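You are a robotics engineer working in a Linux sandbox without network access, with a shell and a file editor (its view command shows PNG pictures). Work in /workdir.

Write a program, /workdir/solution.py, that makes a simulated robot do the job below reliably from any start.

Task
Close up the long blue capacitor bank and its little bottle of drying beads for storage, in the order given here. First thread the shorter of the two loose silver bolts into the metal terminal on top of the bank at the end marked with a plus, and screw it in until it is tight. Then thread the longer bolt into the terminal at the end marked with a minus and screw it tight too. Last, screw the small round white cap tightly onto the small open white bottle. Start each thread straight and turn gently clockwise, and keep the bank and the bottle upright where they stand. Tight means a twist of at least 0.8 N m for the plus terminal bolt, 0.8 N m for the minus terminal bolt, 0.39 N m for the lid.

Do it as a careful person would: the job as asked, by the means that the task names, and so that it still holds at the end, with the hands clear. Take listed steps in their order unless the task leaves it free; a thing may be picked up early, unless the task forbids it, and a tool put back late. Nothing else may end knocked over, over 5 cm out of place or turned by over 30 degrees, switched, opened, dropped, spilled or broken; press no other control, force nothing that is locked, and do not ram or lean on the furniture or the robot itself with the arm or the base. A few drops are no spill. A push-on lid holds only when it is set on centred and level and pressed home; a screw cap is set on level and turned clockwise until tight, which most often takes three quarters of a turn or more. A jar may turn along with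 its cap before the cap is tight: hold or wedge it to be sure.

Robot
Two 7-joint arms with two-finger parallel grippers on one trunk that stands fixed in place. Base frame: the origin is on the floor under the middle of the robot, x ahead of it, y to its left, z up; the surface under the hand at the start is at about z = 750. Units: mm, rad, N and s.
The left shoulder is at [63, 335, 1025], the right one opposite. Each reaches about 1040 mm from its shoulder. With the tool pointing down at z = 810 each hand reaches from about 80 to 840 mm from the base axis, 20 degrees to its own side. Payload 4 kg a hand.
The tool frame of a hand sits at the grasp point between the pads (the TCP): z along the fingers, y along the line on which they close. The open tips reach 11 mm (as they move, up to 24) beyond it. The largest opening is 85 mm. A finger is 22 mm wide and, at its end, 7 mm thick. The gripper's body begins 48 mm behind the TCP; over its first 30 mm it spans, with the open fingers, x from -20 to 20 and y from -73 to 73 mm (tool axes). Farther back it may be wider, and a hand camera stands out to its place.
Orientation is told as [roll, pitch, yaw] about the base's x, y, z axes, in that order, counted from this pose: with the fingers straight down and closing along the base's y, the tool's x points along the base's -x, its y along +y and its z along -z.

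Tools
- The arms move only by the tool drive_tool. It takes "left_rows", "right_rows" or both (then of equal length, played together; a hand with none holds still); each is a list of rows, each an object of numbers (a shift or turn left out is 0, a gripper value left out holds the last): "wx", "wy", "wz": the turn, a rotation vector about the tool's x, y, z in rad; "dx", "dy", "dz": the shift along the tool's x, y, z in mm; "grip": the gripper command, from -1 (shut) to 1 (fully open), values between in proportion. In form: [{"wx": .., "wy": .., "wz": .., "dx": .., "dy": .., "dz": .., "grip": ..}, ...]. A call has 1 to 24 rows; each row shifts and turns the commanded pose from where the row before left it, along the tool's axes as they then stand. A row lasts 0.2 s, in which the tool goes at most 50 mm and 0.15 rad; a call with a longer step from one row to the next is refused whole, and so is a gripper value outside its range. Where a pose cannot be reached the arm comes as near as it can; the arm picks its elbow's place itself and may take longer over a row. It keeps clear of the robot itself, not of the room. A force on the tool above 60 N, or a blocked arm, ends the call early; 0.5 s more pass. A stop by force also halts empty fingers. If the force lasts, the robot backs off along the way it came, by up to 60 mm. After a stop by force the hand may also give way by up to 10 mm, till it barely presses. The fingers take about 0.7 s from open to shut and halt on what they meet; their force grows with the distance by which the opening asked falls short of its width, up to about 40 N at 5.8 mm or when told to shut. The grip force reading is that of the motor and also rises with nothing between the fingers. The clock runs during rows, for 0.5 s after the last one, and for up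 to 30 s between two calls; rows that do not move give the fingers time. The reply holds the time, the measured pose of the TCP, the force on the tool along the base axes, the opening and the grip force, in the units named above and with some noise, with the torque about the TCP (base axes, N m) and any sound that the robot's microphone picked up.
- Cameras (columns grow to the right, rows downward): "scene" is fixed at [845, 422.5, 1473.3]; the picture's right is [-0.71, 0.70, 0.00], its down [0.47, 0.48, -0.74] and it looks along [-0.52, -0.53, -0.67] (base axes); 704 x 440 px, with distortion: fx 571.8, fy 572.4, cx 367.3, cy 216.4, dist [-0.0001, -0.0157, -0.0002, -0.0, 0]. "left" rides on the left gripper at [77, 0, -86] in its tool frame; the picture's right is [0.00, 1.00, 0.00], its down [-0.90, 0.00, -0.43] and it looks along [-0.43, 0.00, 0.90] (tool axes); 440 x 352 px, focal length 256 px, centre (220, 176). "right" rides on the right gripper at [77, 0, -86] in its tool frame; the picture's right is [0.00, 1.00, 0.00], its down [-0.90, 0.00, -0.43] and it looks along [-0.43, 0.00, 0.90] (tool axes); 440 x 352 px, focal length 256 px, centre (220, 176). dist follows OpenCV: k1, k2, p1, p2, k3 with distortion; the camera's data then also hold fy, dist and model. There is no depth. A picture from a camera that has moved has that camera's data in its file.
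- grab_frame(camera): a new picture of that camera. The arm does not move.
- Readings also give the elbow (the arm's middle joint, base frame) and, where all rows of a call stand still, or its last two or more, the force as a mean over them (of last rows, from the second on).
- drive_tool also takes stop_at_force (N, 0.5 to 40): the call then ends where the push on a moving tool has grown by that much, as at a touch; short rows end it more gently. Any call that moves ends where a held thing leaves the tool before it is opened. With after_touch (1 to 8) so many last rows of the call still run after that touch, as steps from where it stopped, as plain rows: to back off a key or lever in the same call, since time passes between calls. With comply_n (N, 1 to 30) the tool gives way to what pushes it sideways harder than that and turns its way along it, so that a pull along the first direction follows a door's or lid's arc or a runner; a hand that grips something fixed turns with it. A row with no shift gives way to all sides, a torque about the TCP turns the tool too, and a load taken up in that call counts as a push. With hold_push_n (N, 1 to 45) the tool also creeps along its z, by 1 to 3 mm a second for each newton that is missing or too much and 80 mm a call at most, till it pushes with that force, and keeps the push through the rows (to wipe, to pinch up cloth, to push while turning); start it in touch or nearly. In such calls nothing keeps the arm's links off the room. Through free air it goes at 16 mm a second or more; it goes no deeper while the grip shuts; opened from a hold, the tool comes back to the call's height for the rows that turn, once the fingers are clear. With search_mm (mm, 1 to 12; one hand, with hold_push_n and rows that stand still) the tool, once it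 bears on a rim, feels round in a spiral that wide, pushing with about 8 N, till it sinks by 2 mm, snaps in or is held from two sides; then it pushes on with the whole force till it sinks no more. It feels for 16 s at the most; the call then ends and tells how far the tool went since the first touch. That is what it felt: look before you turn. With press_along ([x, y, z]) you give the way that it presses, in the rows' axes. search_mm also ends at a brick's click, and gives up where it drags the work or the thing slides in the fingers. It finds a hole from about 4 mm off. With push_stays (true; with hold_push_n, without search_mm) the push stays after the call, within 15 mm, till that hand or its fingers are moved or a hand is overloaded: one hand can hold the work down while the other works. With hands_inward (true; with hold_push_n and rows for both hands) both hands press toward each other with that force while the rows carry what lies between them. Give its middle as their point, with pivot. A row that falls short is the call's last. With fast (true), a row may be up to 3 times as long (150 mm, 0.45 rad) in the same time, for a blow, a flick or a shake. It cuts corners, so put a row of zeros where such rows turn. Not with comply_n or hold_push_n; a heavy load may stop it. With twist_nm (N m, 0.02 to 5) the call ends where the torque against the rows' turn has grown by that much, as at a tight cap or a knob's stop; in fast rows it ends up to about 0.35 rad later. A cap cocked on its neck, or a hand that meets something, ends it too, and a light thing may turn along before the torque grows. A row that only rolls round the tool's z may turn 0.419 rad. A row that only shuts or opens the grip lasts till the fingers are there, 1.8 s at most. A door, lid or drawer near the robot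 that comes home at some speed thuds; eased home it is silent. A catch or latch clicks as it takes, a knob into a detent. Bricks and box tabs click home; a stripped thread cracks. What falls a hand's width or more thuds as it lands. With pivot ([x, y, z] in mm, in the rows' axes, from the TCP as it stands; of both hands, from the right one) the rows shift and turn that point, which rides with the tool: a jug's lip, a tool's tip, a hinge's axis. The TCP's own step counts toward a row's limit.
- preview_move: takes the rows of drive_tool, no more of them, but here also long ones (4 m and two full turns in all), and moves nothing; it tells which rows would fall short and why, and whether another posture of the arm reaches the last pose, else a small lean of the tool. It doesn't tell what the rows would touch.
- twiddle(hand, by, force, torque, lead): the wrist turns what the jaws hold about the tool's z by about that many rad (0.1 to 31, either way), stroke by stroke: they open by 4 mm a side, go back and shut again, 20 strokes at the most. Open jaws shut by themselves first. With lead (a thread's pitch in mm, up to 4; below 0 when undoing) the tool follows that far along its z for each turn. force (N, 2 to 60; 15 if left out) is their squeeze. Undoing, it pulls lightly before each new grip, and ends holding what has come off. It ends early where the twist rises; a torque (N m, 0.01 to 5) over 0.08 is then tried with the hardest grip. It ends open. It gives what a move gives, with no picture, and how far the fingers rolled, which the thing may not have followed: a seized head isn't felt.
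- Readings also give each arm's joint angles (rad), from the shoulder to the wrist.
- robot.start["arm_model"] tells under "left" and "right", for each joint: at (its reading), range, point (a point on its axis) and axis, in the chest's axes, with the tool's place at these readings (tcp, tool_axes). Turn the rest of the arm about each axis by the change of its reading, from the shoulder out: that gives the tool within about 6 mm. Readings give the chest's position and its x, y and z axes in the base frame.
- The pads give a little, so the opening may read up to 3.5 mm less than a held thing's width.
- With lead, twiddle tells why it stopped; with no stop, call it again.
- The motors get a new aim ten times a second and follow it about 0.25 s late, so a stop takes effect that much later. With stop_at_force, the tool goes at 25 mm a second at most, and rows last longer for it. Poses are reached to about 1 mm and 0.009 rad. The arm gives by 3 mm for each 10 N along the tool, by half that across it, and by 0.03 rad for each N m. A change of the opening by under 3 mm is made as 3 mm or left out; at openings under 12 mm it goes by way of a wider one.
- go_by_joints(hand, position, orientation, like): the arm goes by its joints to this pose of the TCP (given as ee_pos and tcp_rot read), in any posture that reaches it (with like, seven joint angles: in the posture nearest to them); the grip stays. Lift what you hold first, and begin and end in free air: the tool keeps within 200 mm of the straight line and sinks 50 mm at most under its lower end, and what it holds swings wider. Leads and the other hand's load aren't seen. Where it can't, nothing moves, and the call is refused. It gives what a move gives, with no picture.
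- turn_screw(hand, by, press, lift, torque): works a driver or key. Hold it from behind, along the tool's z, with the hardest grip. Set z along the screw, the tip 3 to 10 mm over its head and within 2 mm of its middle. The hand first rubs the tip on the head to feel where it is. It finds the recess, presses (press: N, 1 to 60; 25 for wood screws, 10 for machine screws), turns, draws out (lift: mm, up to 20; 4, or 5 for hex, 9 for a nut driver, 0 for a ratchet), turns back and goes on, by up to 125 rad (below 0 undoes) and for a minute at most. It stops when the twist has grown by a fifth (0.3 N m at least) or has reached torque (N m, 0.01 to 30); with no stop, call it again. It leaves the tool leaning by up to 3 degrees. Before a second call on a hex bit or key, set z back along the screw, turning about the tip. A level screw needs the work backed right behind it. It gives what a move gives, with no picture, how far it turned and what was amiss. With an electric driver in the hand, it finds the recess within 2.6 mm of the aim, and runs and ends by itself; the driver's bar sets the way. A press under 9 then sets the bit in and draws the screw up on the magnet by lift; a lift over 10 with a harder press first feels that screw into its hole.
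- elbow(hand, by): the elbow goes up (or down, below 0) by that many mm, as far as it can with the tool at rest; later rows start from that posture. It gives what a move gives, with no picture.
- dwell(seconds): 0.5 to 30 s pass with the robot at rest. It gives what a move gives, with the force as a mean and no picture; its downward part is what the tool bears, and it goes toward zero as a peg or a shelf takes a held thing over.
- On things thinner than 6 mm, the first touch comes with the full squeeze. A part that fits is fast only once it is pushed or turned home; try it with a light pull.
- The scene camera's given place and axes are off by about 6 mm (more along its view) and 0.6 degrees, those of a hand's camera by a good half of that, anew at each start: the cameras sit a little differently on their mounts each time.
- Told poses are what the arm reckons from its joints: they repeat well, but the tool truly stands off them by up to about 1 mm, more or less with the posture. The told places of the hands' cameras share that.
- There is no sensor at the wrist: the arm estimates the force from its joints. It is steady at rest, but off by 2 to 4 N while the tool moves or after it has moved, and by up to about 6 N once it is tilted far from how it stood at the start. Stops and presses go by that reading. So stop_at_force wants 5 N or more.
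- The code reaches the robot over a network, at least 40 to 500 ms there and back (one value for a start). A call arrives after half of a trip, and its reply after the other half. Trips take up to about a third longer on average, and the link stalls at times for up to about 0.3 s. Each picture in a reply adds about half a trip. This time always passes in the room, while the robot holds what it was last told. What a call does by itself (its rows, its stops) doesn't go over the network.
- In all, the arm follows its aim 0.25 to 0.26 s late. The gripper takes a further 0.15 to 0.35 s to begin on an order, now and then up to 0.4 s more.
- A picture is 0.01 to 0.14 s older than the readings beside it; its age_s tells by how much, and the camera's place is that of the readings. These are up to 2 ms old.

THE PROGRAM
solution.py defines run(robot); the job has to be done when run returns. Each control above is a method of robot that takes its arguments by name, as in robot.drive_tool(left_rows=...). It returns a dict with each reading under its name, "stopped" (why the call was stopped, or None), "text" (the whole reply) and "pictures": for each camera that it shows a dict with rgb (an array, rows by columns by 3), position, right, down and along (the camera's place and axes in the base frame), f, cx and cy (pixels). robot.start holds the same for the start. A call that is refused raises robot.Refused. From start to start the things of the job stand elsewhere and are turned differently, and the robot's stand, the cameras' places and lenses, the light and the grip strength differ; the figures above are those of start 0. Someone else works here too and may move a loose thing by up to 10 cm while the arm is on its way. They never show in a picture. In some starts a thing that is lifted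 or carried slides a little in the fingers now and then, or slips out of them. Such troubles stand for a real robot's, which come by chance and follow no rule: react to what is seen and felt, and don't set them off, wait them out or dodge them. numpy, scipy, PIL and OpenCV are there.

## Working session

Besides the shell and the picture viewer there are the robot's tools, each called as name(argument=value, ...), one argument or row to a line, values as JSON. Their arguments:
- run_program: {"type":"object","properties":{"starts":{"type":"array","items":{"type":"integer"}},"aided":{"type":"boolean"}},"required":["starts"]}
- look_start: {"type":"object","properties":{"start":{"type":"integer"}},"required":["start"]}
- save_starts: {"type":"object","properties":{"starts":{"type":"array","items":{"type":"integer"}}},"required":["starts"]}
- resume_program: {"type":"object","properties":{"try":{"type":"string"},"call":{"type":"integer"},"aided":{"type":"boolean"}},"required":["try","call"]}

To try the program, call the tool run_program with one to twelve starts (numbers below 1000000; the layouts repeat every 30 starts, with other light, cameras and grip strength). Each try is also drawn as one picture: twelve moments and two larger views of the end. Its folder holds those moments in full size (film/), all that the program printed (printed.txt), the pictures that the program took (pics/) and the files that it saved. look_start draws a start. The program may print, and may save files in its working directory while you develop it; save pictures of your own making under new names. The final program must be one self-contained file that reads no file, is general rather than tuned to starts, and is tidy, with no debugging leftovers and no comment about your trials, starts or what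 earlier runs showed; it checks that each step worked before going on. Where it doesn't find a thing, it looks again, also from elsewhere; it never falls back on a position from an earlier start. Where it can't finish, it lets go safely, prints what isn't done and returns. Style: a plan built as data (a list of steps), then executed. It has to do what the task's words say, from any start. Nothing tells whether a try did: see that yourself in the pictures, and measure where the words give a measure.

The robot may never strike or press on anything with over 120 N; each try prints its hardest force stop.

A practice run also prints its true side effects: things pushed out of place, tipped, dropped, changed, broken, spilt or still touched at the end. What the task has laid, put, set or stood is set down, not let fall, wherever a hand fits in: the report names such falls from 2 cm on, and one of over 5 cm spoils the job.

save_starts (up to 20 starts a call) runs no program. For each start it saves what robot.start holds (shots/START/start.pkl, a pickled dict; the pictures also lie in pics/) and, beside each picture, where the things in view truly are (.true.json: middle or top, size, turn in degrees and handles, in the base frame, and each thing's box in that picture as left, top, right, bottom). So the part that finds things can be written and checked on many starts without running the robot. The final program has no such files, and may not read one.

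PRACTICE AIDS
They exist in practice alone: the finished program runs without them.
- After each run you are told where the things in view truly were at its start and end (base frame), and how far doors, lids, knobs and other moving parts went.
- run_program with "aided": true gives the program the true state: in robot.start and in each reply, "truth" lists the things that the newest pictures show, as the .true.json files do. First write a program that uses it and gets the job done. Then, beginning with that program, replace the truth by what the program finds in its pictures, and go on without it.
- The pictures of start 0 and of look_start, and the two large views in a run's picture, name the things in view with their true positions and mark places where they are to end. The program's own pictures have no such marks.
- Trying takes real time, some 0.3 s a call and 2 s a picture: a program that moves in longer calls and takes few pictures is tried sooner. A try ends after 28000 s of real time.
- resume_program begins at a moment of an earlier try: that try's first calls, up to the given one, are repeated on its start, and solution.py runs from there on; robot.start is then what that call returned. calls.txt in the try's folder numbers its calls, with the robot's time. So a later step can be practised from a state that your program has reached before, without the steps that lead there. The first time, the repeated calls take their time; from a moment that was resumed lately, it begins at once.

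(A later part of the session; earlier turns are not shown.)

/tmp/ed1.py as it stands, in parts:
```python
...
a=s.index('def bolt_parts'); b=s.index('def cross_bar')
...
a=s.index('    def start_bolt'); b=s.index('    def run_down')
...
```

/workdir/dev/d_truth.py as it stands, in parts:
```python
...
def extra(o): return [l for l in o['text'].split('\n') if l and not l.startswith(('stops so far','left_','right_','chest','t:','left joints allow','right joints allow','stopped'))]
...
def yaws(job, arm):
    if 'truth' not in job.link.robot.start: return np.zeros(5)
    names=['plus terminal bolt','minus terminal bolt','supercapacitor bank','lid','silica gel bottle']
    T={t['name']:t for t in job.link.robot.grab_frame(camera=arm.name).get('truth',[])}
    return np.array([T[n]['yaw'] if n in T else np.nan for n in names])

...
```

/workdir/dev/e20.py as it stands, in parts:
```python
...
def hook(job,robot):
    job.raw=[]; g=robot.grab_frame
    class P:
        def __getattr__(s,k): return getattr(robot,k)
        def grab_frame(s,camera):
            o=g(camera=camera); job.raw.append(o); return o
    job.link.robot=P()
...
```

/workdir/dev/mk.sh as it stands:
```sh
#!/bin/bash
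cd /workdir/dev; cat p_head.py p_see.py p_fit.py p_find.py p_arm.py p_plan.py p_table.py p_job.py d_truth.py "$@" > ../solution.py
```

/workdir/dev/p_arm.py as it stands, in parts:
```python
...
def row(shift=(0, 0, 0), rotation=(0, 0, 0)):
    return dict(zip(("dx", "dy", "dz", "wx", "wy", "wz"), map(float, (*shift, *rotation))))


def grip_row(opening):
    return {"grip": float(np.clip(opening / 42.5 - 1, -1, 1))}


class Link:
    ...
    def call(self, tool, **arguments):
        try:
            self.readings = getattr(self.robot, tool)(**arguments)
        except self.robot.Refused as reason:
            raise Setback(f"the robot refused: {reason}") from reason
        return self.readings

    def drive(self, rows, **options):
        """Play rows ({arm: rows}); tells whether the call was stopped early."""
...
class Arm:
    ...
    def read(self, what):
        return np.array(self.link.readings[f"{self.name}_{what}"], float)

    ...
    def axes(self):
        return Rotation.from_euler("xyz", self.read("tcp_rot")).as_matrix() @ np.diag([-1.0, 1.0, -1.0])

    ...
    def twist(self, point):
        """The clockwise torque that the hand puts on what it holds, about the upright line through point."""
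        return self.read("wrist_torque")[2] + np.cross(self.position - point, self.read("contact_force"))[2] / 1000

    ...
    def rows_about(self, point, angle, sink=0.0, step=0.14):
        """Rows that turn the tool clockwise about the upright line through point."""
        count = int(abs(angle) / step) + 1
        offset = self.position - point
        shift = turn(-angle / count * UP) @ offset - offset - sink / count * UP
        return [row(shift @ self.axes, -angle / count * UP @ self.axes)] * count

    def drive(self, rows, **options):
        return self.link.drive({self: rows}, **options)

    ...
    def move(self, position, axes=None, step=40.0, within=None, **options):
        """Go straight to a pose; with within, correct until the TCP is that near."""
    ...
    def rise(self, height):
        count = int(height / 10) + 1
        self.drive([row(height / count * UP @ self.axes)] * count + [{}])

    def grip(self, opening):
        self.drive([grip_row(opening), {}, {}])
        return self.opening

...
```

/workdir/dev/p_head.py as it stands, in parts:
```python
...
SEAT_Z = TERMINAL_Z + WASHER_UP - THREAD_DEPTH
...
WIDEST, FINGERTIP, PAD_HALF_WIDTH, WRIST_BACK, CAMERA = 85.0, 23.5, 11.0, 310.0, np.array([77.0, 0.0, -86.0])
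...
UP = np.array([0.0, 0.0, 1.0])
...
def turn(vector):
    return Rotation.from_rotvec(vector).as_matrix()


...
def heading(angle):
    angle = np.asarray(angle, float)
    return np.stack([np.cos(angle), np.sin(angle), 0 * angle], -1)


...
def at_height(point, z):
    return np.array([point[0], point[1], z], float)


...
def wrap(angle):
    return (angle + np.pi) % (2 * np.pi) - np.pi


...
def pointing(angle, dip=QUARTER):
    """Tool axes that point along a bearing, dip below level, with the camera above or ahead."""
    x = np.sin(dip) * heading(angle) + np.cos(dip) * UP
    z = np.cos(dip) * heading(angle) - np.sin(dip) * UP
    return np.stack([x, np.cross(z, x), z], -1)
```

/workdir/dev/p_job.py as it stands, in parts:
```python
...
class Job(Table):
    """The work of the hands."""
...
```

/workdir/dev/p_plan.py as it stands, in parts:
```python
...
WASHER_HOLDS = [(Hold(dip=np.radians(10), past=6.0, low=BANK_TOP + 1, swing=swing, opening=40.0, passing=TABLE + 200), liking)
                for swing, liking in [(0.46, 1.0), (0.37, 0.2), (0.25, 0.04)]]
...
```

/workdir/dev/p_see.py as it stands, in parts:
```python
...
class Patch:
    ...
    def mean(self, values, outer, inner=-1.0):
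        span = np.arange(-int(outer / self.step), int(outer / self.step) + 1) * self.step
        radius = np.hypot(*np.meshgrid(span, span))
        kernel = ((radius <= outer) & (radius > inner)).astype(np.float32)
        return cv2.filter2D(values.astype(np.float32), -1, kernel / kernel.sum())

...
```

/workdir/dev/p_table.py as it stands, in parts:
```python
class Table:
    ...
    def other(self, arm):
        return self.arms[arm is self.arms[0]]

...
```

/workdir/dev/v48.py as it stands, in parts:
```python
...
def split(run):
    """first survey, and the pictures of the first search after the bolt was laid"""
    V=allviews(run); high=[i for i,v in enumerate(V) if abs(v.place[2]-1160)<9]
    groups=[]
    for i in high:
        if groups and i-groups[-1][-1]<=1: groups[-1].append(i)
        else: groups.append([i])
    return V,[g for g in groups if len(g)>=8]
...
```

```bash
cd /workdir/dev; cat > e60.py <<'E'

def run(robot):
    job=Job(robot); hook(job,robot)
    holder,turner=sorted(job.arms,key=lambda a:abs(a.axes[2,2]))
    hold=WASHER_HOLDS[0][0]
    ct=at_height(turner.position,SEAT_Z)
    ch=at_height(holder.position+holder.axes@[-PAD_HALF_WIDTH,0,FINGERTIP]-hold.past*heading(holder.angle),SEAT_Z)
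    home={a:(a.position,a.axes) for a in job.arms}; C={holder:ch,turner:ct}; A={a:a.angle for a in job.arms}
    def yaw(tag):
        y=yaws(job,turner); print(tag,y[0]-y[2],'bank',y[2],flush=True)
    def state(tag): print('   ',tag,[(round(float(a.twist(C[a])),2),a.opening,a.read('contact_force').round().tolist()) for a in (holder,turner)],job.link.readings['stopped'],extra(job.link.readings))
    def sweep(top,rows=23,press=0,opening=40):
        holder.grip(0); turner.grip(0)
        if press: turner.drive([row(-press/8*UP@turner.axes)]*8+[{}]); state('pressed')
        spin=[row(rotation=-top/rows*UP@turner.axes)]*rows
        job.link.drive({holder:holder.rows_about(ch,0.44,step=0.44/(rows-0.5))+[{}],turner:spin+[{}]}); state('swept')
        if press: turner.drive([row(press/4*UP@turner.axes)]*4+[{}])
        job.link.drive({holder:[grip_row(40),{},{}],turner:[grip_row(opening),{},{}]})
        job.link.drive({a:a.rows_about(C[a],wrap(a.angle-A[a]))+[{}] for a in job.arms})
    yaw('start')
    for i in range(3): sweep(0.44); yaw('slow')
    for i in range(2): sweep(0.44,4); yaw('fast')
    p,ax=home[turner]
    turner.move(at_height(p,p[2]+40.2),ax,within=0.5)
    for i in range(2): sweep(1.3,opening=25); yaw('hex')
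    for press in (8,8,14,14):
        turner.move(at_height(p,p[2]+40.2),ax,within=0.5)
        sweep(1.3,press=press,opening=25); yaw(f'hex press {press}')
E
./mk.sh e60.py; grep -n "top touch" -A1 ../runs/056_start307/log.txt | cut -c1-100; awk '$4=="go_by_joints"{print $1}' ../runs/056_start307/calls.txt | tr '\n' ' '; sed -n 180,200p ../runs/056_start307/calls.txt | tr '\n' ';'
```

```text
44:  top touch [670.4, -157.8, 910.8] yaw [0.23, 0.29, -149.89] F [-0.7, -0.2, -1.8] T [0.06, -0.03,
45-RD [93.0, -176.0]
1 2 163 165 345 180 447.5 s drive_tool;181 448.8 s drive_tool;182 450.1 s drive_tool;183 454.7 s drive_tool;184 455.9 s drive_tool;185 456.4 s grab_frame;186 458.4 s drive_tool;187 460.7 s drive_tool;188 462.6 s drive_tool;189 464.1 s drive_tool;190 465.5 s drive_tool;191 466.7 s drive_tool;192 468.0 s drive_tool;193 470.0 s drive_tool;194 471.9 s drive_tool;195 472.4 s grab_frame;196 474.2 s drive_tool;197 474.6 s grab_frame;198 476.4 s drive_tool;199 477.0 s grab_frame;200 478.8 s drive_tool;
```

resume_program(
  try="056_start322",
  call=185,
  aided=true,
)

```text
start 322: the program ran to its end; ended at 624 s after 89 calls; force stops 0; side effects: none; picture: runs/059_start322/film.png
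truly, at the start (base frame, mm): supercapacitor bank middle [402.0, -132.0, 821.0], turned -95.0 degrees; silica gel bottle middle [399.0, 238.0, 782.0], turned 130.0 degrees; plus terminal bolt middle [330.0, -180.0, 776.0], turned 90.0 degrees; minus terminal bolt middle [330.0, -20.0, 784.0], turned 90.0 degrees; plus terminal washer middle [330.0, -180.0, 758.0], slid to -0.2 (shut 0.0, open 27.0); minus terminal nut middle [330.0, -20.0, 765.0], turned to 90.0 degrees (shut 0.0, open 12470.0); minus terminal washer middle [330.0, -20.0, 758.0], slid to -0.2 (shut 0.0, open 43.0); lid middle [320.0, 120.0, 756.0], turned 90.0 degrees; insulating tape middle [570.0, 150.0, 759.0], turned 90.0 degrees
truly, at the end (base frame, mm): supercapacitor bank middle [401.0, -131.0, 821.0], turned -96.0 degrees; silica gel bottle middle [399.0, 238.0, 782.0], turned 130.0 degrees; plus terminal nut middle [418.0, 27.0, 900.0], turned to 90.0 degrees (shut 0.0, open 7862.0); plus spring washer middle [418.0, 27.0, 896.0], slid to 0.3 (shut 0.0, open 28.0); plus terminal washer middle [418.0, 27.0, 894.0], slid to -0.1 (shut 0.0, open 27.0); plus terminal bolt middle [418.0, 27.0, 911.0], turned 144.0 degrees; minus terminal bolt middle [330.0, -20.0, 784.0], turned 90.0 degrees; minus terminal nut middle [330.0, -20.0, 765.0], turned to 90.0 degrees (shut 0.0, open 12470.0); minus terminal washer middle [330.0, -20.0, 758.0], slid to -0.2 (shut 0.0, open 43.0); lid middle [320.0, 120.0, 756.0], turned 90.0 degrees; insulating tape middle [570.0, 150.0, 759.0], turned 90.0 degrees; nine-volt battery middle [680.0, 115.0, 774.0], turned 100.0 degrees; nine-volt battery middle [668.0, 165.0, 774.0], turned 75.0 degrees; round battery middle [665.0, 241.0, 757.0], turned 78.0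 degrees; round battery middle [700.0, 241.0, 757.0], turned 98.0 degrees; steel parts dish middle [600.0, 345.0, 771.0], turned 90.0 degrees
truly, parts that move: plus terminal washer slides from 0 (shut) to 27 (open) mm: -0.2 at the start, -0.2 to 0 on the way, -0.1 at the end; minus terminal nut turns from 0 (shut) to 12470 (open) degrees: 90 at the start, 90 to 90 on the way, 90 at the end; minus terminal washer slides from 0 (shut) to 43 (open) mm: -0.2 at the start, -0.2 to -0.2 on the way, -0.2 at the end; disc case lid turns from 0 (shut) to 175 (open) degrees: -0 at the start, -0 to -0 on the way, -0 at the end; black probe-end clip lever turns from 0 (shut) to 38 (open) degrees: 3.1 at the start, 3.1 to 3.1 on the way, 3.1 at the end; red probe-end clip lever turns from 0 (shut) to 38 (open) degrees: 3.4 at the start, 3.4 to 3.4 on the way, 3.4 at the end; multimeter range dial turns from 0 (shut) to 180 (open) degrees: 54 at the start, 54 to 54 on the way, 54 at the end; plus terminal nut turns from 0 (shut) to 7862 (open) degrees: 90 at the start, 90 to 90 on the way, 90 at the end
start 252.0 bank -95.0
    swept [(0.26, 26.9, [-2.0, -2.0, 1.0]), (0.27, 27.9, [1.0, 4.0, 0.0])] None []
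slow 240.0 bank -96.0
    swept [(0.54, 26.9, [2.0, -4.0, 0.0]), (0.09, 27.9, [1.0, 2.0, 0.0])] None []
slow 240.0 bank -96.0
    swept [(0.25, 26.9, [1.0, -3.0, 2.0]), (0.19, 27.9, [1.0, 1.0, 1.0])] None []
slow 240.0 bank -96.0
    swept [(0.21, 27.3, [1.0, 0.0, 2.0]), (0.25, 27.9, [2.0, 3.0, -0.0])] None []
fast 240.0 bank -96.0
    swept [(0.22, 27.3, [1.0, 0.0, 1.0]), (0.21, 27.9, [2.0, 3.0, 2.0])] None []
fast 240.0 bank -96.0
    swept [(0.53, 26.9, [-2.0, -1.0, 2.0]), (0.14, 13.2, [3.0, 4.0, 2.0])] None []
hex 240.0 bank -96.0
    swept [(0.48, 26.9, [-4.0, -2.0, 1.0]), (0.16, 13.2, [7.0, 3.0, 1.0])] None []
hex 240.0 bank -96.0
    pressed [(0.14, 27.5, [1.0, -2.0, 2.0]), (-0.18, 14.5, [-3.0, -2.0, 15.0])] None []
    swept [(0.26, 26.9, [-1.0, -4.0, 0.0]), (0.12, 13.2, [-0.0, -1.0, 14.0])] None []
hex press 8 240.0 bank -96.0
    pressed [(0.14, 27.5, [2.0, -0.0, 0.0]), (-0.25, 14.5, [-4.0, -3.0, 16.0])] None []
    swept [(0.3, 26.9, [2.0, -4.0, -0.0]), (0.16, 13.2, [-1.0, -5.0, 14.0])] None []
hex press 8 240.0 bank -96.0
    pressed [(-0.19, 27.5, [3.0, -2.0, 0.0]), (-0.18, 14.5, [-6.0, -4.0, 24.0])] None []
    swept [(0.22, 27.3, [2.0, -3.0, -0.0]), (0.1, 13.2, [-4.0, -5.0, 25.0])] None []
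hex press 14 240.0 bank -96.0
    pressed [(0.11, 27.5, [3.0, -2.0, 1.0]), (-0.27, 14.5, [-5.0, -4.0, 26.0])] None []
    swept [(0.46, 26.9, [1.0, -4.0, 0.0]), (0.24, 13.2, [-4.0, -1.0, 25.0])] None []
hex press 14 240.0 bank -96.0
```

```bash
cd /workdir/dev; python - <<'P'
import re,numpy as np
R=[]
for l in open('/tmp/tw.txt'):
    m=re.search(r'^(\w+) (\w) (\w) .*grip ([\d.]+) .*gain \[([^\]]*)\] peaks \[([^\]]*)\]',l)
    if not m: continue
    g=[float(x) for x in m[5].split(',')]; p=[float(x) for x in m[6].split(',')]
    if len(g)<2 or not np.isfinite(g[-1]): continue
    R.append((0,float(m[4]),g[-1],np.mean(p)))
R=np.array(R); print(len(R)); print(np.corrcoef(R[:,1:].T).round(2))
for lo in range(28,52,2):
    s=R[(R[:,1]>=lo)&(R[:,1]<lo+2)]
    if len(s): print(lo,len(s),sorted(s[:,2].astype(int).tolist()),s[:,3].mean().round(2))
for g in range(9,24):
    s=R[R[:,2]==g]
    if len(s): print('gain',g,len(s),s[:,3].mean().round(2),s[:,3].std().round(2))
P
```

```text
87
[[1.   0.63 0.55]
 [0.63 1.   0.71]
 [0.55 0.71 1.  ]]
28 9 [11, 11, 12, 12, 12, 12, 12, 12, 12] 0.79
30 10 [11, 11, 11, 12, 12, 12, 12, 12, 12, 13] 0.89
32 15 [10, 10, 11, 11, 12, 12, 12, 12, 12, 12, 13, 13, 13, 14, 14] 0.81
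34 12 [10, 10, 11, 11, 12, 12, 12, 13, 13, 13, 13, 14] 0.86
36 18 [11, 11, 11, 11, 12, 12, 12, 12, 12, 12, 12, 12, 12, 12, 12, 13, 13, 16] 0.86
38 8 [11, 11, 12, 12, 13, 13, 14, 14] 0.9
40 6 [13, 15, 16, 16, 16, 17] 1.16
42 6 [13, 13, 14, 15, 15, 16] 1.01
44 3 [15, 16, 16] 1.12
gain 10 4 0.77 0.1
gain 11 15 0.79 0.12
gain 12 35 0.85 0.09
gain 13 15 0.89 0.11
gain 14 6 0.99 0.11
gain 15 4 1.05 0.13
gain 16 7 1.15 0.1
gain 17 1 1.24 0.0
```

```bash
cd /workdir/dev; cat > e61.py <<'E'

def run(robot):
    job=Job(robot); hook(job,robot)
    holder,turner=sorted(job.arms,key=lambda a:abs(a.axes[2,2]))
    hold=WASHER_HOLDS[0][0]
    ct=at_height(turner.position,SEAT_Z)
    ch=at_height(holder.position+holder.axes@[-PAD_HALF_WIDTH,0,FINGERTIP]-hold.past*heading(holder.angle),SEAT_Z)
    C={holder:ch,turner:ct}; A={a:a.angle for a in job.arms}
    def yaw():
        y=yaws(job,turner); return y[0]-y[2]
    def T(): return [a.twist(C[a]) for a in C]+[wrap(a.angle-A[a])/0.03 for a in C]
    def sweep(arms,angle=0.44,rows=23):
        job.link.drive({a:[grip_row(0),{},{}] for a in arms})
        job.link.drive({a:a.rows_about(C[a],angle,step=abs(angle)/(rows-0.5)) for a in arms}); R=[T()]
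        for k in (0.5,0.5,3): job.link.call('dwell',seconds=k); R.append(T())
        job.link.drive({a:[grip_row(40),{},{}] for a in arms}); z=[T()]
        for k in (0.5,0.5): job.link.call('dwell',seconds=k); z.append(T())
        R=np.array(R)-np.mean(z,0)
        job.link.drive({a:a.rows_about(C[a],wrap(a.angle-A[a]))+[{}] for a in arms})
        print(''.join('ht'[a is turner] for a in arms),rows,yaw(),*[R[:,i].round(2).tolist() for i in range(4)],np.array(z)[:,:2].round(2).T.tolist())
    print(yaw())
    for i in range(3): sweep([turner])
    for i in range(3): sweep([holder])
    for i in range(4): sweep([holder,turner])
    for i in range(2): sweep([holder,turner],rows=4)
    for i in range(2): sweep([turner])
    for i in range(2): sweep([holder])
E
./mk.sh e61.py
```

```text
(no output)
```

resume_program(
  try="056_start322",
  call=185,
  aided=true,
)

```text
start 322: the program ran to its end; ended at 780 s after 161 calls; force stops 0; side effects: plus washer is still touched; picture: runs/060_start322/film.png
truly, at the start (base frame, mm): supercapacitor bank middle [402.0, -132.0, 821.0], turned -95.0 degrees; silica gel bottle middle [399.0, 238.0, 782.0], turned 130.0 degrees; plus terminal bolt middle [330.0, -180.0, 776.0], turned 90.0 degrees; minus terminal bolt middle [330.0, -20.0, 784.0], turned 90.0 degrees; plus terminal washer middle [330.0, -180.0, 758.0], slid to -0.2 (shut 0.0, open 27.0); minus terminal nut middle [330.0, -20.0, 765.0], turned to 90.0 degrees (shut 0.0, open 12470.0); minus terminal washer middle [330.0, -20.0, 758.0], slid to -0.2 (shut 0.0, open 43.0); lid middle [320.0, 120.0, 756.0], turned 90.0 degrees; insulating tape middle [570.0, 150.0, 759.0], turned 90.0 degrees
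truly, at the end (base frame, mm): supercapacitor bank middle [401.0, -127.0, 821.0], turned -94.0 degrees; silica gel bottle middle [399.0, 238.0, 782.0], turned 130.0 degrees; plus terminal bolt middle [413.0, 32.0, 911.0], turned 146.0 degrees; plus terminal nut middle [413.0, 32.0, 900.0], turned to 90.0 degrees (shut 0.0, open 7862.0); plus spring washer middle [413.0, 32.0, 896.0], slid to 0.3 (shut 0.0, open 28.0); plus terminal washer middle [413.0, 32.0, 894.0], slid to -0.1 (shut 0.0, open 27.0); minus terminal bolt middle [330.0, -20.0, 784.0], turned 90.0 degrees; lid middle [320.0, 120.0, 756.0], turned 90.0 degrees; insulating tape middle [570.0, 150.0, 759.0], turned 90.0 degrees; multimeter middle [740.0, -235.0, 766.0], turned 83.0 degrees; multimeter range dial middle [756.0, -237.0, 784.0], turned to 54.0 degrees (shut 0.0, open 180.0)
truly, parts that move: plus terminal washer slides from 0 (shut) to 27 (open) mm: -0.2 at the start, -0.2 to 0 on the way, -0.1 at the end; minus terminal nut turns from 0 (shut) to 12470 (open) degrees: 90 at the start, 90 to 90 on the way, 90 at the end; minus terminal washer slides from 0 (shut) to 43 (open) mm: -0.2 at the start, -0.2 to -0.2 on the way, -0.2 at the end; plus terminal nut turns from 0 (shut) to 7862 (open) degrees: 90 at the start, 90 to 90 on the way, 90 at the end; plus spring washer slides from 0 (shut) to 28 (open) mm: 0.3 at the start, 0.3 to 0.3 on the way, 0.3 at the end; multimeter range dial turns from 0 (shut) to 180 (open) degrees: 54 at the start, 54 to 54 on the way, 54 at the end
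247.0 [-0.02, -0.02, -0.02, 0.0] [0.33, 0.22, 0.1, 0.0] [0.0, 0.0, 0.0, 0.0] [0.57, 0.47, 0.4, 0.27] [[0.05, 0.01, 0.03], [0.05, 0.04, 0.05]]
t 23 247.0 [-0.01, -0.0, -0.0, -0.01] [0.38, 0.26, 0.21, 0.11] [0.0, 0.0, 0.0, 0.0] [0.3, 0.23, 0.13, 0.0] [[0.02, 0.03, 0.04], [-0.07, -0.07, -0.07]]
t 23 247.0 [0.04, 0.01, 0.04, 0.02] [0.39, 0.42, 0.35, 0.34] [0.0, 0.0, 0.0, 0.0] [0.4, 0.33, 0.33, 0.3] [[-0.01, -0.0, -0.02], [-0.09, -0.09, -0.09]]
h 23 247.0 [0.49, 0.35, 0.36, 0.4] [-0.43, -0.42, -0.42, -0.41] [0.19, 0.26, 0.16, 0.09] [-0.5, -0.5, -0.5, -0.5] [[0.08, 0.06, 0.06], [0.04, 0.04, 0.03]]
h 23 247.0 [0.51, 0.45, 0.43, 0.38] [-0.26, -0.26, -0.25, -0.25] [0.16, 0.12, 0.06, 0.02] [-0.53, -0.53, -0.53, -0.53] [[0.06, 0.06, 0.05], [-0.11, -0.1, -0.1]]
h 23 247.0 [0.56, 0.55, 0.56, 0.39] [-0.24, -0.25, -0.25, -0.24] [-0.31, -0.37, -0.44, -0.47] [-0.63, -0.63, -0.63, -0.63] [[0.01, -0.02, 0.01], [-0.22, -0.21, -0.22]]
ht 23 241.0 [0.17, 0.16, 0.17, 0.11] [0.21, 0.22, 0.21, 0.21] [0.63, 0.63, 0.63, 0.57] [0.07, 0.07, 0.07, 0.0] [[-0.09, -0.1, -0.09], [-0.15, -0.14, -0.15]]
ht 23 240.0 [0.31, 0.3, 0.27, 0.25] [0.09, 0.04, 0.05, 0.09] [0.0, 0.0, 0.0, -0.07] [0.07, 0.0, 0.0, 0.0] [[0.13, 0.11, 0.14], [-0.14, -0.15, -0.14]]
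ht 23 240.0 [0.5, 0.49, 0.45, 0.36] [0.19, 0.17, 0.0, -0.06] [0.41, 0.45, 0.38, 0.28] [0.33, 0.3, 0.1, 0.0] [[-0.01, -0.01, -0.02], [-0.11, -0.11, -0.12]]
ht 23 240.0 [0.52, 0.56, 0.54, 0.42] [0.18, 0.07, 0.1, 0.09] [0.47, 0.4, 0.4, 0.3] [0.1, 0.1, 0.07, 0.0] [[-0.09, -0.08, -0.09], [-0.01, -0.01, -0.01]]
ht 4 240.0 [0.26, 0.3, 0.31, 0.22] [0.23, 0.19, 0.15, 0.07] [0.36, 0.36, 0.29, 0.29] [0.13, 0.07, 0.07, 0.0] [[-0.16, -0.13, -0.13], [0.01, 0.01, -0.0]]
ht 4 240.0 [0.33, 0.35, 0.36, 0.34] [0.23, 0.2, 0.16, 0.03] [0.01, 0.01, 0.01, 0.01] [0.23, 0.23, 0.23, -0.0] [[-0.0, -0.01, -0.0], [0.01, 0.0, 0.0]]
t 23 240.0 [-0.08, -0.08, -0.08, -0.08] [0.43, 0.31, 0.26, 0.14] [-0.08, -0.01, -0.08, -0.08] [0.33, 0.3, 0.17, 0.0] [[0.19, 0.2, 0.22], [-0.02, -0.03, -0.0]]
t 23 240.0 [-0.47, -0.47, -0.48, -0.47] [0.4, 0.4, 0.38, 0.33] [-0.21, -0.28, -0.28, -0.28] [-0.0, -0.07, -0.07, -0.13] [[0.21, 0.23, 0.2], [0.01, -0.0, -0.0]]
h 23 240.0 [1.04, 1.01, 1.01, 0.95] [-0.65, -0.64, -0.65, -0.65] [-0.48, -0.48, -0.48, -0.58] [-1.03, -0.99, -0.99, -1.03] [[-0.15, -0.15, -0.15], [-0.08, -0.09, -0.09]]
h 23 240.0 [1.03, 1.03, 1.03, 0.99] [-0.68, -0.66, -0.67, -0.66] [-0.57, -0.64, -0.64, -0.74] [-1.23, -1.23, -1.23, -1.23] [[0.1, 0.07, 0.07], [-0.14, -0.14, -0.14]]
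```

```bash
cd /workdir/dev; cat > tw3.py <<'E'
import re,sys,glob,numpy as np
nan=np.nan; D=[]
for d in sorted(sum((glob.glob(f'/workdir/runs/{r}_start*') for r in sys.argv[1:]),[])):
    for b in open(d+'/log.txt').read().split('STEP'):
        if 'tighten the' in b.split('\n')[0]:
            k=0 if 'short' in b.split('\n')[0] else 1
            rows=[(eval(m[0]),float(m[1]),eval(m[2]),eval(m[3])) for m in re.findall(r'twists (\[.*?\]) peak (\S+) (\[.*?\]) (\[.*?\])',b)]
            if len(rows)<3: continue
            y0=rows[0][3][k]-rows[0][3][2]
            for i,r in enumerate(rows[1:]):
                if len(r[0])==11: D.append((i,rows[1][2][0],(y0-(rows[-1][3][k]-rows[-1][3][2])+180)%360-180,*r[0]))
D=np.array(D); np.set_printoptions(linewidth=200,suppress=True)
for first in (True,False):
    for lo,hi in ((27,32),(32,36),(36,40),(40,50)):
        s=D[((D[:,0]==0)==first)&(D[:,1]>=lo)&(D[:,1]<hi)]
        print('first' if first else 'later',lo,len(s),np.nanmean(s[:,2]).round(1),s[:,3:].mean(0).round(2))
for g in range(10,17):
    s=D[(D[:,0]>0)&(D[:,2]==g)]; print('gain',g,len(s),s[:,3:].mean(0).round(2))
E
python tw3.py 039 040 042 047 050 051 055 058
```

```text
first 27 19 11.8 [0.27 0.41 0.48 0.61 0.7  0.68 0.74 0.71 0.74 0.71 0.69]
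first 32 27 12.0 [0.31 0.43 0.56 0.58 0.63 0.7  0.67 0.66 0.65 0.62 0.69]
first 36 24 12.3 [0.25 0.37 0.51 0.66 0.69 0.67 0.61 0.69 0.68 0.62 0.68]
first 40 15 15.1 [0.3  0.45 0.57 0.64 0.82 0.9  0.92 0.93 0.85 0.92 0.89]
later 27 54 11.6 [0.54 0.56 0.6  0.65 0.64 0.64 0.63 0.6  0.58 0.57 0.6 ]
later 32 94 11.8 [0.53 0.58 0.6  0.65 0.65 0.64 0.62 0.59 0.59 0.61 0.6 ]
later 36 64 12.2 [0.58 0.56 0.63 0.66 0.72 0.74 0.67 0.66 0.6  0.63 0.6 ]
later 40 21 15.0 [0.79 0.82 0.88 0.92 0.91 0.83 0.83 0.82 0.82 0.89 0.85]
gain 10 18 [0.56 0.52 0.55 0.65 0.69 0.63 0.64 0.6  0.55 0.5  0.44]
gain 11 55 [0.47 0.52 0.57 0.61 0.63 0.62 0.61 0.53 0.51 0.55 0.54]
gain 12 94 [0.56 0.58 0.64 0.65 0.65 0.68 0.65 0.63 0.61 0.62 0.63]
gain 13 34 [0.62 0.61 0.6  0.63 0.73 0.69 0.62 0.66 0.67 0.68 0.62]
gain 14 15 [0.64 0.71 0.7  0.83 0.75 0.76 0.63 0.76 0.72 0.68 0.76]
gain 15 6 [0.62 0.77 0.76 0.93 0.94 0.74 0.81 0.71 0.79 0.84 0.75]
gain 16 9 [0.83 0.75 0.94 1.05 1.07 1.07 1.02 0.89 0.88 0.95 0.93]
```

```bash
cd /workdir/dev; cat > e62.py <<'E'

def run(robot):
    job=Job(robot); hook(job,robot)
    holder,t=sorted(job.arms,key=lambda a:abs(a.axes[2,2]))
    holder.move(holder.position-70*heading(holder.angle)+12*UP)
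    p,ax=t.position,t.axes; ax=pointing(t.angle-0.2)
    def yaw():
        y=yaws(job,t); return y[0]-y[2]
    def reset():
        t.grip(40); t.move(p,ax,within=0.5)
        for i in range(3):
            t.grip(0); t.drive([row(rotation=(0,0,-0.05))]*4+[{}]); t.grip(40); t.move(p,ax,within=0.5)
            if yaw()>254: break
        return yaw()
    def trial(tag,up,opening,angle,step,press=0,**kw):
        y0=reset(); t.move(p+up*UP,ax@turn(-angle/2*UP),within=0.5); ys=[]
        for i in range(2):
            t.grip(opening); o=t.opening
            if press: t.drive([{}]*3,hold_push_n=press); kw=dict(hold_push_n=press)
            n=int(angle/step+0.999); t.drive([row(rotation=(0,0,angle/n))]*n,**kw)
            ys.append((round(float(t.twist(p)),2),t.read('contact_force').round().tolist(),o,t.opening,(job.link.readings['stopped'] or '')[:30]))
            t.move(p+up*UP); t.grip(40); ys.append(float(yaw())); t.move(p+up*UP,ax@turn(-angle/2*UP),within=0.5)
        print(tag,y0,*ys,flush=True)
    trial('flange tip',31,0,0.7,0.05)
    trial('flange deep',8,0,0.7,0.05)
    trial('tips on washer 40',5,24,0.7,0.05,40)
    trial('washer',0,0,0.7,0.05)
    trial('hex',40.2,0,1.6,0.07)
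    trial('hex quick',40.2,0,1.6,0.41)
    trial('hex fast',40.2,0,1.6,0.45,fast=True)
    trial('hex press 40',40.2,0,1.6,0.07,40)
    trial('flange + tips 40',5,0,0.7,0.05,40)
E
./mk.sh e62.py
```

```text
(no output)
```

resume_program(
  try="056_start322",
  call=185,
  aided=true,
)

```text
start 322: the program crashed; ended at 980 s after 342 calls; force stops 0; side effects: supercap is still touched; plus washer is still touched; picture: runs/061_start322/film.png
truly, at the start (base frame, mm): supercapacitor bank middle [402.0, -132.0, 821.0], turned -95.0 degrees; silica gel bottle middle [399.0, 238.0, 782.0], turned 130.0 degrees; plus terminal bolt middle [330.0, -180.0, 776.0], turned 90.0 degrees; minus terminal bolt middle [330.0, -20.0, 784.0], turned 90.0 degrees; plus terminal washer middle [330.0, -180.0, 758.0], slid to -0.2 (shut 0.0, open 27.0); minus terminal nut middle [330.0, -20.0, 765.0], turned to 90.0 degrees (shut 0.0, open 12470.0); minus terminal washer middle [330.0, -20.0, 758.0], slid to -0.2 (shut 0.0, open 43.0); lid middle [320.0, 120.0, 756.0], turned 90.0 degrees; insulating tape middle [570.0, 150.0, 759.0], turned 90.0 degrees
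truly, at the end (base frame, mm): supercapacitor bank middle [400.0, -121.0, 821.0], turned -93.0 degrees; plus terminal bolt middle [409.0, 38.0, 911.0], turned 156.0 degrees; plus terminal nut middle [409.0, 38.0, 900.0], turned to 56.3 degrees (shut 0.0, open 7862.0); plus spring washer middle [409.0, 38.0, 896.0], slid to 0.2 (shut 0.0, open 28.0); plus terminal washer middle [409.0, 38.0, 894.0], slid to -0.1 (shut 0.0, open 27.0); minus terminal bolt middle [330.0, -20.0, 784.0], turned 90.0 degrees; minus terminal washer middle [330.0, -20.0, 758.0], slid to -0.2 (shut 0.0, open 43.0); lid middle [320.0, 120.0, 756.0], turned 90.0 degrees; insulating tape middle [570.0, 150.0, 759.0], turned 90.0 degrees; multimeter middle [740.0, -235.0, 766.0], turned 83.0 degrees
truly, parts that move: plus terminal washer slides from 0 (shut) to 27 (open) mm: -0.2 at the start, -0.2 to -0.1 on the way, -0.1 at the end; minus terminal nut turns from 0 (shut) to 12470 (open) degrees: 90 at the start, 90 to 90 on the way, 90 at the end; minus terminal washer slides from 0 (shut) to 43 (open) mm: -0.2 at the start, -0.2 to -0.2 on the way, -0.2 at the end; plus terminal nut turns from 0 (shut) to 7862 (open) degrees: 90 at the start, 56.3 to 90 on the way, 56.3 at the end; plus spring washer slides from 0 (shut) to 28 (open) mm: 0.3 at the start, 0.2 to 0.3 on the way, 0.2 at the end; multimeter range dial turns from 0 (shut) to 180 (open) degrees: 54 at the start, 54 to 54 on the way, 54 at the end
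flange tip 263.0 (0.16, [-2.0, 0.0, 0.0], 17.2, 17.2, '') 252.0 (0.08, [1.0, 1.0, 1.0], 17.2, 17.2, '') 252.0
flange deep 263.0 (0.17, [-1.0, -2.0, -1.0], 16.8, 16.8, '') 252.0 (0.07, [-2.0, -1.0, 1.0], 16.8, 16.4, '') 251.0
tips on washer 40 262.0 (0.04, [-7.0, -14.0, 36.0], 23.5, 38.4, '') 255.0 (0.19, [-4.0, -8.0, 37.0], 24.4, 29.2, '') 254.0
washer 262.0 (0.19, [-2.0, 5.0, 2.0], 27.5, 27.9, '') 248.0 (0.24, [-2.0, -4.0, 2.0], 27.9, 27.9, '') 248.0
hex 248.0 (-0.0, [-5.0, -8.0, 6.0], 14.7, 13.2, '') 249.0 (-0.09, [1.0, 4.0, 3.0], 14.7, 13.7, '') 248.0
hex quick 248.0 (-0.01, [-1.0, -1.0, 1.0], 14.7, 0.0, 'stopped in row 4 (right hand):') 248.0 (-0.23, [-1.0, 2.0, 5.0], 14.7, 13.7, '') 249.0
hex fast 248.0 (-0.15, [-3.0, -0.0, 4.0], 14.7, 13.7, '') 248.0 (-0.15, [-4.0, -1.0, 4.0], 14.7, 13.7, '') 248.0
hex press 40 248.0 (-0.04, [-8.0, -14.0, 40.0], 14.7, 13.7, '') 249.0 (-0.06, [-6.0, -5.0, 40.0], 14.7, 13.7, '') 249.0
Traceback (most recent call last):
  File "solution.py", line 1751, in run
    trial('flange + tips 40',5,0,0.7,0.05,40)
    ~~~~~^^^^^^^^^^^^^^^^^^^^^^^^^^^^^^^^^^^^
  File "solution.py", line 1741, in trial
    t.move(p+up*UP); t.grip(40); ys.append(float(yaw())); t.move(p+up*UP,ax@turn(-angle/2*UP),within=0.5)
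                                                          ~~~~~~^^^^^^^^^^^^^^^^^^^^^^^^^^^^^^^^^^^^^^^^^
  File "solution.py", line 689, in move
    raise Setback(f"the {self.name} hand was {self.link.readings['stopped']}")
<run_path>.Setback: the right hand was stopped in row 2 (right hand): the held thing left the tool; the commanded pose is now the measured one
```

```bash
cd /workdir/dev; cat > e62.py <<'E'

def run(robot):
    job=Job(robot); hook(job,robot)
    holder,t=sorted(job.arms,key=lambda a:abs(a.axes[2,2]))
    holder.move(holder.position-70*heading(holder.angle)+12*UP)
    p0=t.position; p=p0.copy(); ax=pointing(t.angle-0.2); first=[]
    def yaw():
        y=yaws(job,t); c=np.array([x['centre'] for x in job.raw[-1]['truth'] if x['name']=='plus terminal bolt'][0]); first.append(c)
        p[:2]=(p0+c-first[0])[:2]
        return y[0]-y[2]
    def reset():
        t.grip(40); t.move(p,ax,within=0.5)
        for i in range(3):
            t.grip(0); t.drive([row(rotation=(0,0,-0.05))]*4+[{}]); t.grip(40); t.move(p,ax,within=0.5)
            if yaw()>254: break
        return yaw()
    def trial(tag,up,opening,angle,step,press=0,**kw):
        y0=reset(); t.move(p+up*UP,ax@turn(-angle/2*UP),within=0.5); ys=[]
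        for i in range(2):
            t.grip(opening); o=t.opening
            if press: t.drive([{}]*3,hold_push_n=press); kw=dict(hold_push_n=press)
            n=int(angle/step+0.999); t.drive([row(rotation=(0,0,angle/n))]*n,**kw)
            ys.append((round(float(t.twist(p)),2),t.read('contact_force').round().tolist(),(t.position-p).round(1).tolist(),o,t.opening,(job.link.readings['stopped'] or '')[:30]))
            if press: t.rise(press*0.3)
            t.grip(40); ys.append(float(yaw())); t.move(p+up*UP,ax@turn(-angle/2*UP),within=0.5)
        print(tag,y0,*ys,(p-p0)[:2],flush=True)
    trial('hex',40.2,0,1.6,0.07)
    trial('hex quick',40.2,0,1.6,0.41)
    trial('hex fast',40.2,0,1.6,0.45,fast=True)
    trial('hex press 20',40.2,0,1.6,0.07,20)
    trial('hex press 40',40.2,0,1.6,0.07,40)
    trial('flange + tips 40',8,0,0.7,0.05,40)
E
./mk.sh e62.py
```

```text
(no output)
```

resume_program(
  try="056_start322",
  call=185,
  aided=true,
)

```text
start 322: the program ran to its end; ended at 768 s after 199 calls; force stops 0; side effects: none; picture: runs/062_start322/film.png
truly, at the start (base frame, mm): supercapacitor bank middle [402.0, -132.0, 821.0], turned -95.0 degrees; silica gel bottle middle [399.0, 238.0, 782.0], turned 130.0 degrees; plus terminal bolt middle [330.0, -180.0, 776.0], turned 90.0 degrees; minus terminal bolt middle [330.0, -20.0, 784.0], turned 90.0 degrees; plus terminal washer middle [330.0, -180.0, 758.0], slid to -0.2 (shut 0.0, open 27.0); minus terminal nut middle [330.0, -20.0, 765.0], turned to 90.0 degrees (shut 0.0, open 12470.0); minus terminal washer middle [330.0, -20.0, 758.0], slid to -0.2 (shut 0.0, open 43.0); lid middle [320.0, 120.0, 756.0], turned 90.0 degrees; insulating tape middle [570.0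, 150.0, 759.0], turned 90.0 degrees
truly, at the end (base frame, mm): supercapacitor bank middle [402.0, -130.0, 821.0], turned -95.0 degrees; silica gel bottle middle [399.0, 238.0, 782.0], turned 130.0 degrees; plus terminal bolt middle [418.0, 28.0, 911.0], turned 155.0 degrees; plus terminal nut middle [418.0, 28.0, 900.0], turned to 70.8 degrees (shut 0.0, open 7862.0); plus spring washer middle [418.0, 28.0, 896.0], slid to 0.2 (shut 0.0, open 28.0); plus terminal washer middle [418.0, 28.0, 894.0], slid to -0.1 (shut 0.0, open 27.0); minus terminal bolt middle [330.0, -20.0, 784.0], turned 90.0 degrees; minus terminal nut middle [330.0, -20.0, 765.0], turned to 90.0 degrees (shut 0.0, open 12470.0); minus terminal washer middle [330.0, -20.0, 758.0], slid to -0.2 (shut 0.0, open 43.0); lid middle [320.0, 120.0, 756.0], turned 90.0 degrees; insulating tape middle [570.0, 150.0, 759.0], turned 90.0 degrees; multimeter middle [740.0, -235.0, 766.0], turned 83.0 degrees
truly, parts that move: plus terminal washer slides from 0 (shut) to 27 (open) mm: -0.2 at the start, -0.2 to 0 on the way, -0.1 at the end; minus terminal nut turns from 0 (shut) to 12470 (open) degrees: 90 at the start, 90 to 90 on the way, 90 at the end; minus terminal washer slides from 0 (shut) to 43 (open) mm: -0.2 at the start, -0.2 to -0.2 on the way, -0.2 at the end; plus terminal nut turns from 0 (shut) to 7862 (open) degrees: 90 at the start, 70.8 to 97.7 on the way, 70.8 at the end; plus spring washer slides from 0 (shut) to 28 (open) mm: 0.3 at the start, 0.2 to 0.3 on the way, 0.2 at the end; multimeter range dial turns from 0 (shut) to 180 (open) degrees: 54 at the start, 54 to 54 on the way, 54 at the end
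hex 263.0 (-0.13, [-1.0, 1.0, 3.0], [0.0, 1.4, 41.8], 14.7, 13.7, '') 250.0 (-0.16, [0.0, 2.0, 6.0], [0.4, 0.5, 41.7], 17.6, 13.7, '') 250.0 [0. 0.]
hex quick 255.0 (-0.17, [-3.0, -2.0, 4.0], [0.5, -0.2, 41.6], 14.7, 13.7, '') 250.0 (-0.19, [1.0, 0.0, 4.0], [0.3, -0.3, 41.8], 14.7, 13.7, '') 250.0 [0. 0.]
hex fast 261.0 (-0.19, [-2.0, -1.0, 5.0], [0.4, 0.0, 41.9], 14.7, 13.7, '') 250.0 (-0.11, [-0.0, -0.0, 3.0], [0.0, 0.9, 41.8], 14.7, 13.7, '') 250.0 [0. 0.]
hex press 20 257.0 (-0.19, [-5.0, -4.0, 20.0], [1.2, -2.0, 41.4], 14.7, 13.7, '') 249.0 (-0.12, [-6.0, -4.0, 22.0], [1.2, -2.0, 41.6], 14.7, 13.7, '') 249.0 [0. 0.]
hex press 40 264.0 (-0.1, [-7.0, -14.0, 39.0], [2.5, -5.1, 41.2], 14.7, 13.7, '') 248.0 (-0.06, [-6.0, -13.0, 40.0], [2.4, -5.2, 41.1], 14.7, 13.7, '') 248.0 [0. 0.]
flange + tips 40 262.0 (0.29, [-7.0, -9.0, 40.0], [2.2, -1.4, 4.7], 16.8, 16.8, '') 250.0 (0.37, [-5.0, -9.0, 42.0], [4.1, -3.1, 4.7], 16.8, 17.2, '') 250.0 [0. 1.]
```

```bash
cd /workdir/dev; cat > e63.py <<'E'

def run(robot):
    job=Job(robot); hook(job,robot)
    h,t=sorted(job.arms,key=lambda a:abs(a.axes[2,2]))
    p=t.position
    def s(tag):
        print(tag,'t',((t.position-p)@B).round(1).tolist(),(t.read('contact_force')@B).round().tolist(),t.opening,float(t.read('grasp_force')),'h',(h.read('contact_force')@B).round().tolist(),h.opening,float(h.read('grasp_force')),(job.link.readings['stopped'] or '')[:40])
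    t.rise(60); ax=pointing(h.angle); y=ax[:,1]; B=np.c_[ax[:,0],y,UP]
    t.move(t.position,ax,within=0.5); t.grip(50); h.grip(0)
    t.move(p+20*UP+14*y,ax,within=0.5); s('in')
    for i in range(14):
        t.drive([row((0,1,0))]*2+[{}]*2); s('push')
        if abs(t.read('contact_force')@y)>18: break
    for d in (1,1,1,-1,-1,-1,-1,-1,-1,1,1,1):
        t.drive([row((0,0,d))]*3); s('slide')
    for i in range(14):
        t.drive([row((0,1,0))]*2+[{}]*2); s('push')
        if abs(t.read('contact_force')@y)>50 or h.opening>32: break
E
./mk.sh e63.py
```

```text
(no output)
```

resume_program(
  try="056_start322",
  call=185,
  aided=true,
)

```text
start 322: the program ran to its end; ended at 516 s after 49 calls; force stops 0; side effects: supercap is still touched; plus bolt is still touched; plus washer is still touched; picture: runs/063_start322/film.png
truly, at the start (base frame, mm): supercapacitor bank middle [402.0, -132.0, 821.0], turned -95.0 degrees; silica gel bottle middle [399.0, 238.0, 782.0], turned 130.0 degrees; plus terminal bolt middle [330.0, -180.0, 776.0], turned 90.0 degrees; minus terminal bolt middle [330.0, -20.0, 784.0], turned 90.0 degrees; plus terminal washer middle [330.0, -180.0, 758.0], slid to -0.2 (shut 0.0, open 27.0); minus terminal nut middle [330.0, -20.0, 765.0], turned to 90.0 degrees (shut 0.0, open 12470.0); minus terminal washer middle [330.0, -20.0, 758.0], slid to -0.2 (shut 0.0, open 43.0); lid middle [320.0, 120.0, 756.0], turned 90.0 degrees; insulating tape middle [570.0, 150.0, 759.0], turned 90.0 degrees
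truly, at the end (base frame, mm): supercapacitor bank middle [393.0, -130.0, 824.0], turned -95.0 degrees; silica gel bottle middle [399.0, 238.0, 782.0], turned 130.0 degrees; plus terminal nut middle [399.0, 29.0, 903.0], turned to 90.0 degrees (shut 0.0, open 7862.0); plus spring washer middle [400.0, 29.0, 899.0], slid to 0.3 (shut 0.0, open 28.0); plus terminal washer middle [400.0, 29.0, 897.0], slid to 0.0 (shut 0.0, open 27.0); plus terminal bolt middle [398.0, 29.0, 914.0], turned 157.0 degrees; minus terminal bolt middle [330.0, -20.0, 784.0], turned 90.0 degrees; minus terminal nut middle [330.0, -20.0, 765.0], turned to 90.0 degrees (shut 0.0, open 12470.0); minus terminal washer middle [330.0, -20.0, 758.0], slid to -0.2 (shut 0.0, open 43.0); lid middle [320.0, 120.0, 756.0], turned 90.0 degrees; insulating tape middle [570.0, 150.0, 759.0], turned 90.0 degrees; nine-volt battery middle [680.0, 115.0, 774.0], turned 100.0 degrees; nine-volt battery middle [668.0, 165.0, 774.0], turned 75.0 degrees
truly, parts that move: plus terminal washer slides from 0 (shut) to 27 (open) mm: -0.2 at the start, -0.2 to -0 on the way, 0 at the end; minus terminal nut turns from 0 (shut) to 12470 (open) degrees: 90 at the start, 90 to 90 on the way, 90 at the end; minus terminal washer slides from 0 (shut) to 43 (open) mm: -0.2 at the start, -0.2 to -0.2 on the way, -0.2 at the end; plus terminal nut turns from 0 (shut) to 7862 (open) degrees: 90 at the start, 90 to 90 on the way, 90 at the end; plus spring washer slides from 0 (shut) to 28 (open) mm: 0.3 at the start, 0.3 to 0.3 on the way, 0.3 at the end; multimeter range dial turns from 0 (shut) to 180 (open) degrees: 54 at the start, 54 to 54 on the way, 54 at the end
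] 52.7 8.1 h [-1.0, 11.0, 1.0] 27.5 30.1 
push t [0.8, 24.5, 20.0] [-1.0, -15.0, 0.0] 52.7 9.1 h [-1.0, 13.0, 2.0] 27.5 30.2 
push t [1.0, 25.6, 20.2] [-0.0, -17.0, 1.0] 53.1 8.9 h [-2.0, 14.0, 2.0] 27.5 29.6 
push t [1.0, 26.1, 20.0] [-1.0, -18.0, 2.0] 53.1 10.5 h [-2.0, 15.0, 2.0] 27.5 29.9 
slide t [1.0, 26.3, 19.8] [-1.0, -19.0, 4.0] 53.5 10.4 h [-2.0, 15.0, 2.0] 27.5 29.5 
slide t [1.0, 26.2, 19.4] [-0.0, -18.0, 10.0] 54.0 10.9 h [-2.0, 14.0, 2.0] 27.5 29.9 
slide t [0.8, 25.5, 18.3] [1.0, -17.0, 13.0] 54.0 11.4 h [-2.0, 14.0, 2.0] 27.5 29.4 
slide t [0.9, 26.0, 18.4] [0.0, -18.0, 10.0] 53.5 10.9 h [-2.0, 14.0, 2.0] 27.5 29.8 
slide t [1.0, 26.8, 18.7] [-1.0, -19.0, 4.0] 53.5 10.6 h [-2.0, 15.0, 2.0] 27.5 29.9 
slide t [1.1, 27.2, 18.9] [-2.0, -18.0, -0.0] 53.1 8.5 h [-2.0, 17.0, 2.0] 27.5 30.3 
slide t [1.2, 27.1, 19.0] [-3.0, -18.0, -4.0] 52.7 8.5 h [-2.0, 17.0, 2.0] 27.5 29.5 
slide t [1.9, 27.6, 20.5] [-3.0, -18.0, -8.0] 52.7 8.1 h [-2.0, 18.0, 2.0] 27.5 29.6 
slide t [2.6, 27.3, 23.6] [-2.0, -17.0, -8.0] 52.7 8.2 h [-2.0, 18.0, 2.0] 27.5 30.2 
slide t [2.4, 27.2, 23.3] [-0.0, -17.0, -3.0] 53.1 9.0 h [-2.0, 17.0, 2.0] 27.5 30.0 
slide t [2.5, 26.7, 23.2] [1.0, -17.0, 2.0] 53.1 9.8 h [-2.0, 15.0, 2.0] 27.5 29.9 
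slide t [2.4, 26.2, 23.0] [3.0, -16.0, 6.0] 53.5 9.8 h [-1.0, 14.0, 2.0] 27.5 29.4 
push t [2.5, 27.0, 23.0] [3.0, -18.0, 6.0] 53.5 10.7 h [-2.0, 15.0, 2.0] 27.5 30.2 
push t [2.7, 28.1, 22.9] [2.0, -20.0, 6.0] 54.0 11.7 h [-2.0, 17.0, 2.0] 27.5 29.7 
push t [2.4, 29.1, 22.9] [3.0, -21.0, 5.0] 54.4 12.7 h [-2.0, 19.0, 2.0] 27.5 29.4 
push t [2.9, 30.4, 23.0] [1.0, -24.0, 5.0] 54.4 13.5 h [-3.0, 21.0, 2.0] 27.5 29.3 
push t [2.7, 31.2, 23.0] [2.0, -25.0, 4.0] 54.8 14.3 h [-3.0, 22.0, 3.0] 27.5 29.7 
push t [2.7, 32.1, 23.2] [1.0, -27.0, 4.0] 54.8 14.5 h [-3.0, 24.0, 3.0] 27.5 29.8 
push t [3.1, 33.6, 23.3] [0.0, -28.0, 5.0] 55.2 14.9 h [-3.0, 25.0, 3.0] 27.5 29.7 
push t [3.1, 34.2, 23.2] [1.0, -28.0, 7.0] 55.6 15.8 h [-5.0, 26.0, 4.0] 27.5 29.7 
push t [3.1, 35.4, 23.3] [1.0, -30.0, 6.0] 55.6 16.7 h [-4.0, 28.0, 3.0] 27.5 29.7 
push t [3.3, 36.7, 23.3] [1.0, -32.0, 5.0] 56.1 17.1 h [-5.0, 30.0, 4.0] 27.5 29.7 
push t [3.5, 37.8, 23.5] [1.0, -34.0, 5.0] 56.1 17.6 h [-6.0, 31.0, 4.0] 27.5 29.9 
push t [3.6, 38.9, 23.5] [1.0, -34.0, 5.0] 56.5 18.1 h [-7.0, 32.0, 5.0] 27.5 29.7 
push t [3.4, 40.3, 23.6] [2.0, -36.0, 3.0] 56.5 19.1 h [-7.0, 34.0, 4.0] 27.5 29.4 
push t [3.7, 41.6, 23.7] [1.0, -36.0, 4.0] 56.5 19.2 h [-6.0, 34.0, 6.0] 27.5 29.5
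```

```bash
cd /workdir/dev; cat > e64.py <<'E'

def run(robot):
    job=Job(robot); hook(job,robot)
    h,t=sorted(job.arms,key=lambda a:abs(a.axes[2,2]))
    u=heading(h.angle); B=np.c_[u,np.cross(UP,u),UP]
    h.grip(0); t.grip(0)
    for arm,k in ((h,0),(t,1)):
        p=arm.position; other=job.other(arm); R=[]; d=B[:,k]
        for s in [1]*4+[-1]*8+[1]*4:
            job.link.drive({arm:[row(s*0.75*d@arm.axes)]*3,other:[row(-s*0.75*d@other.axes)]*3})
            R.append([(arm.position-other.position)@d,arm.read('contact_force')@d,other.read('contact_force')@d,arm.opening])
        R=np.array(R); R[:,0]-=R[0,0]
        for r in R.T: print(k,r.round().astype(int).tolist())
        h.grip(40); t.grip(40); h.grip(0); t.grip(0)
E
./mk.sh e64.py
```

```text
(no output)
```

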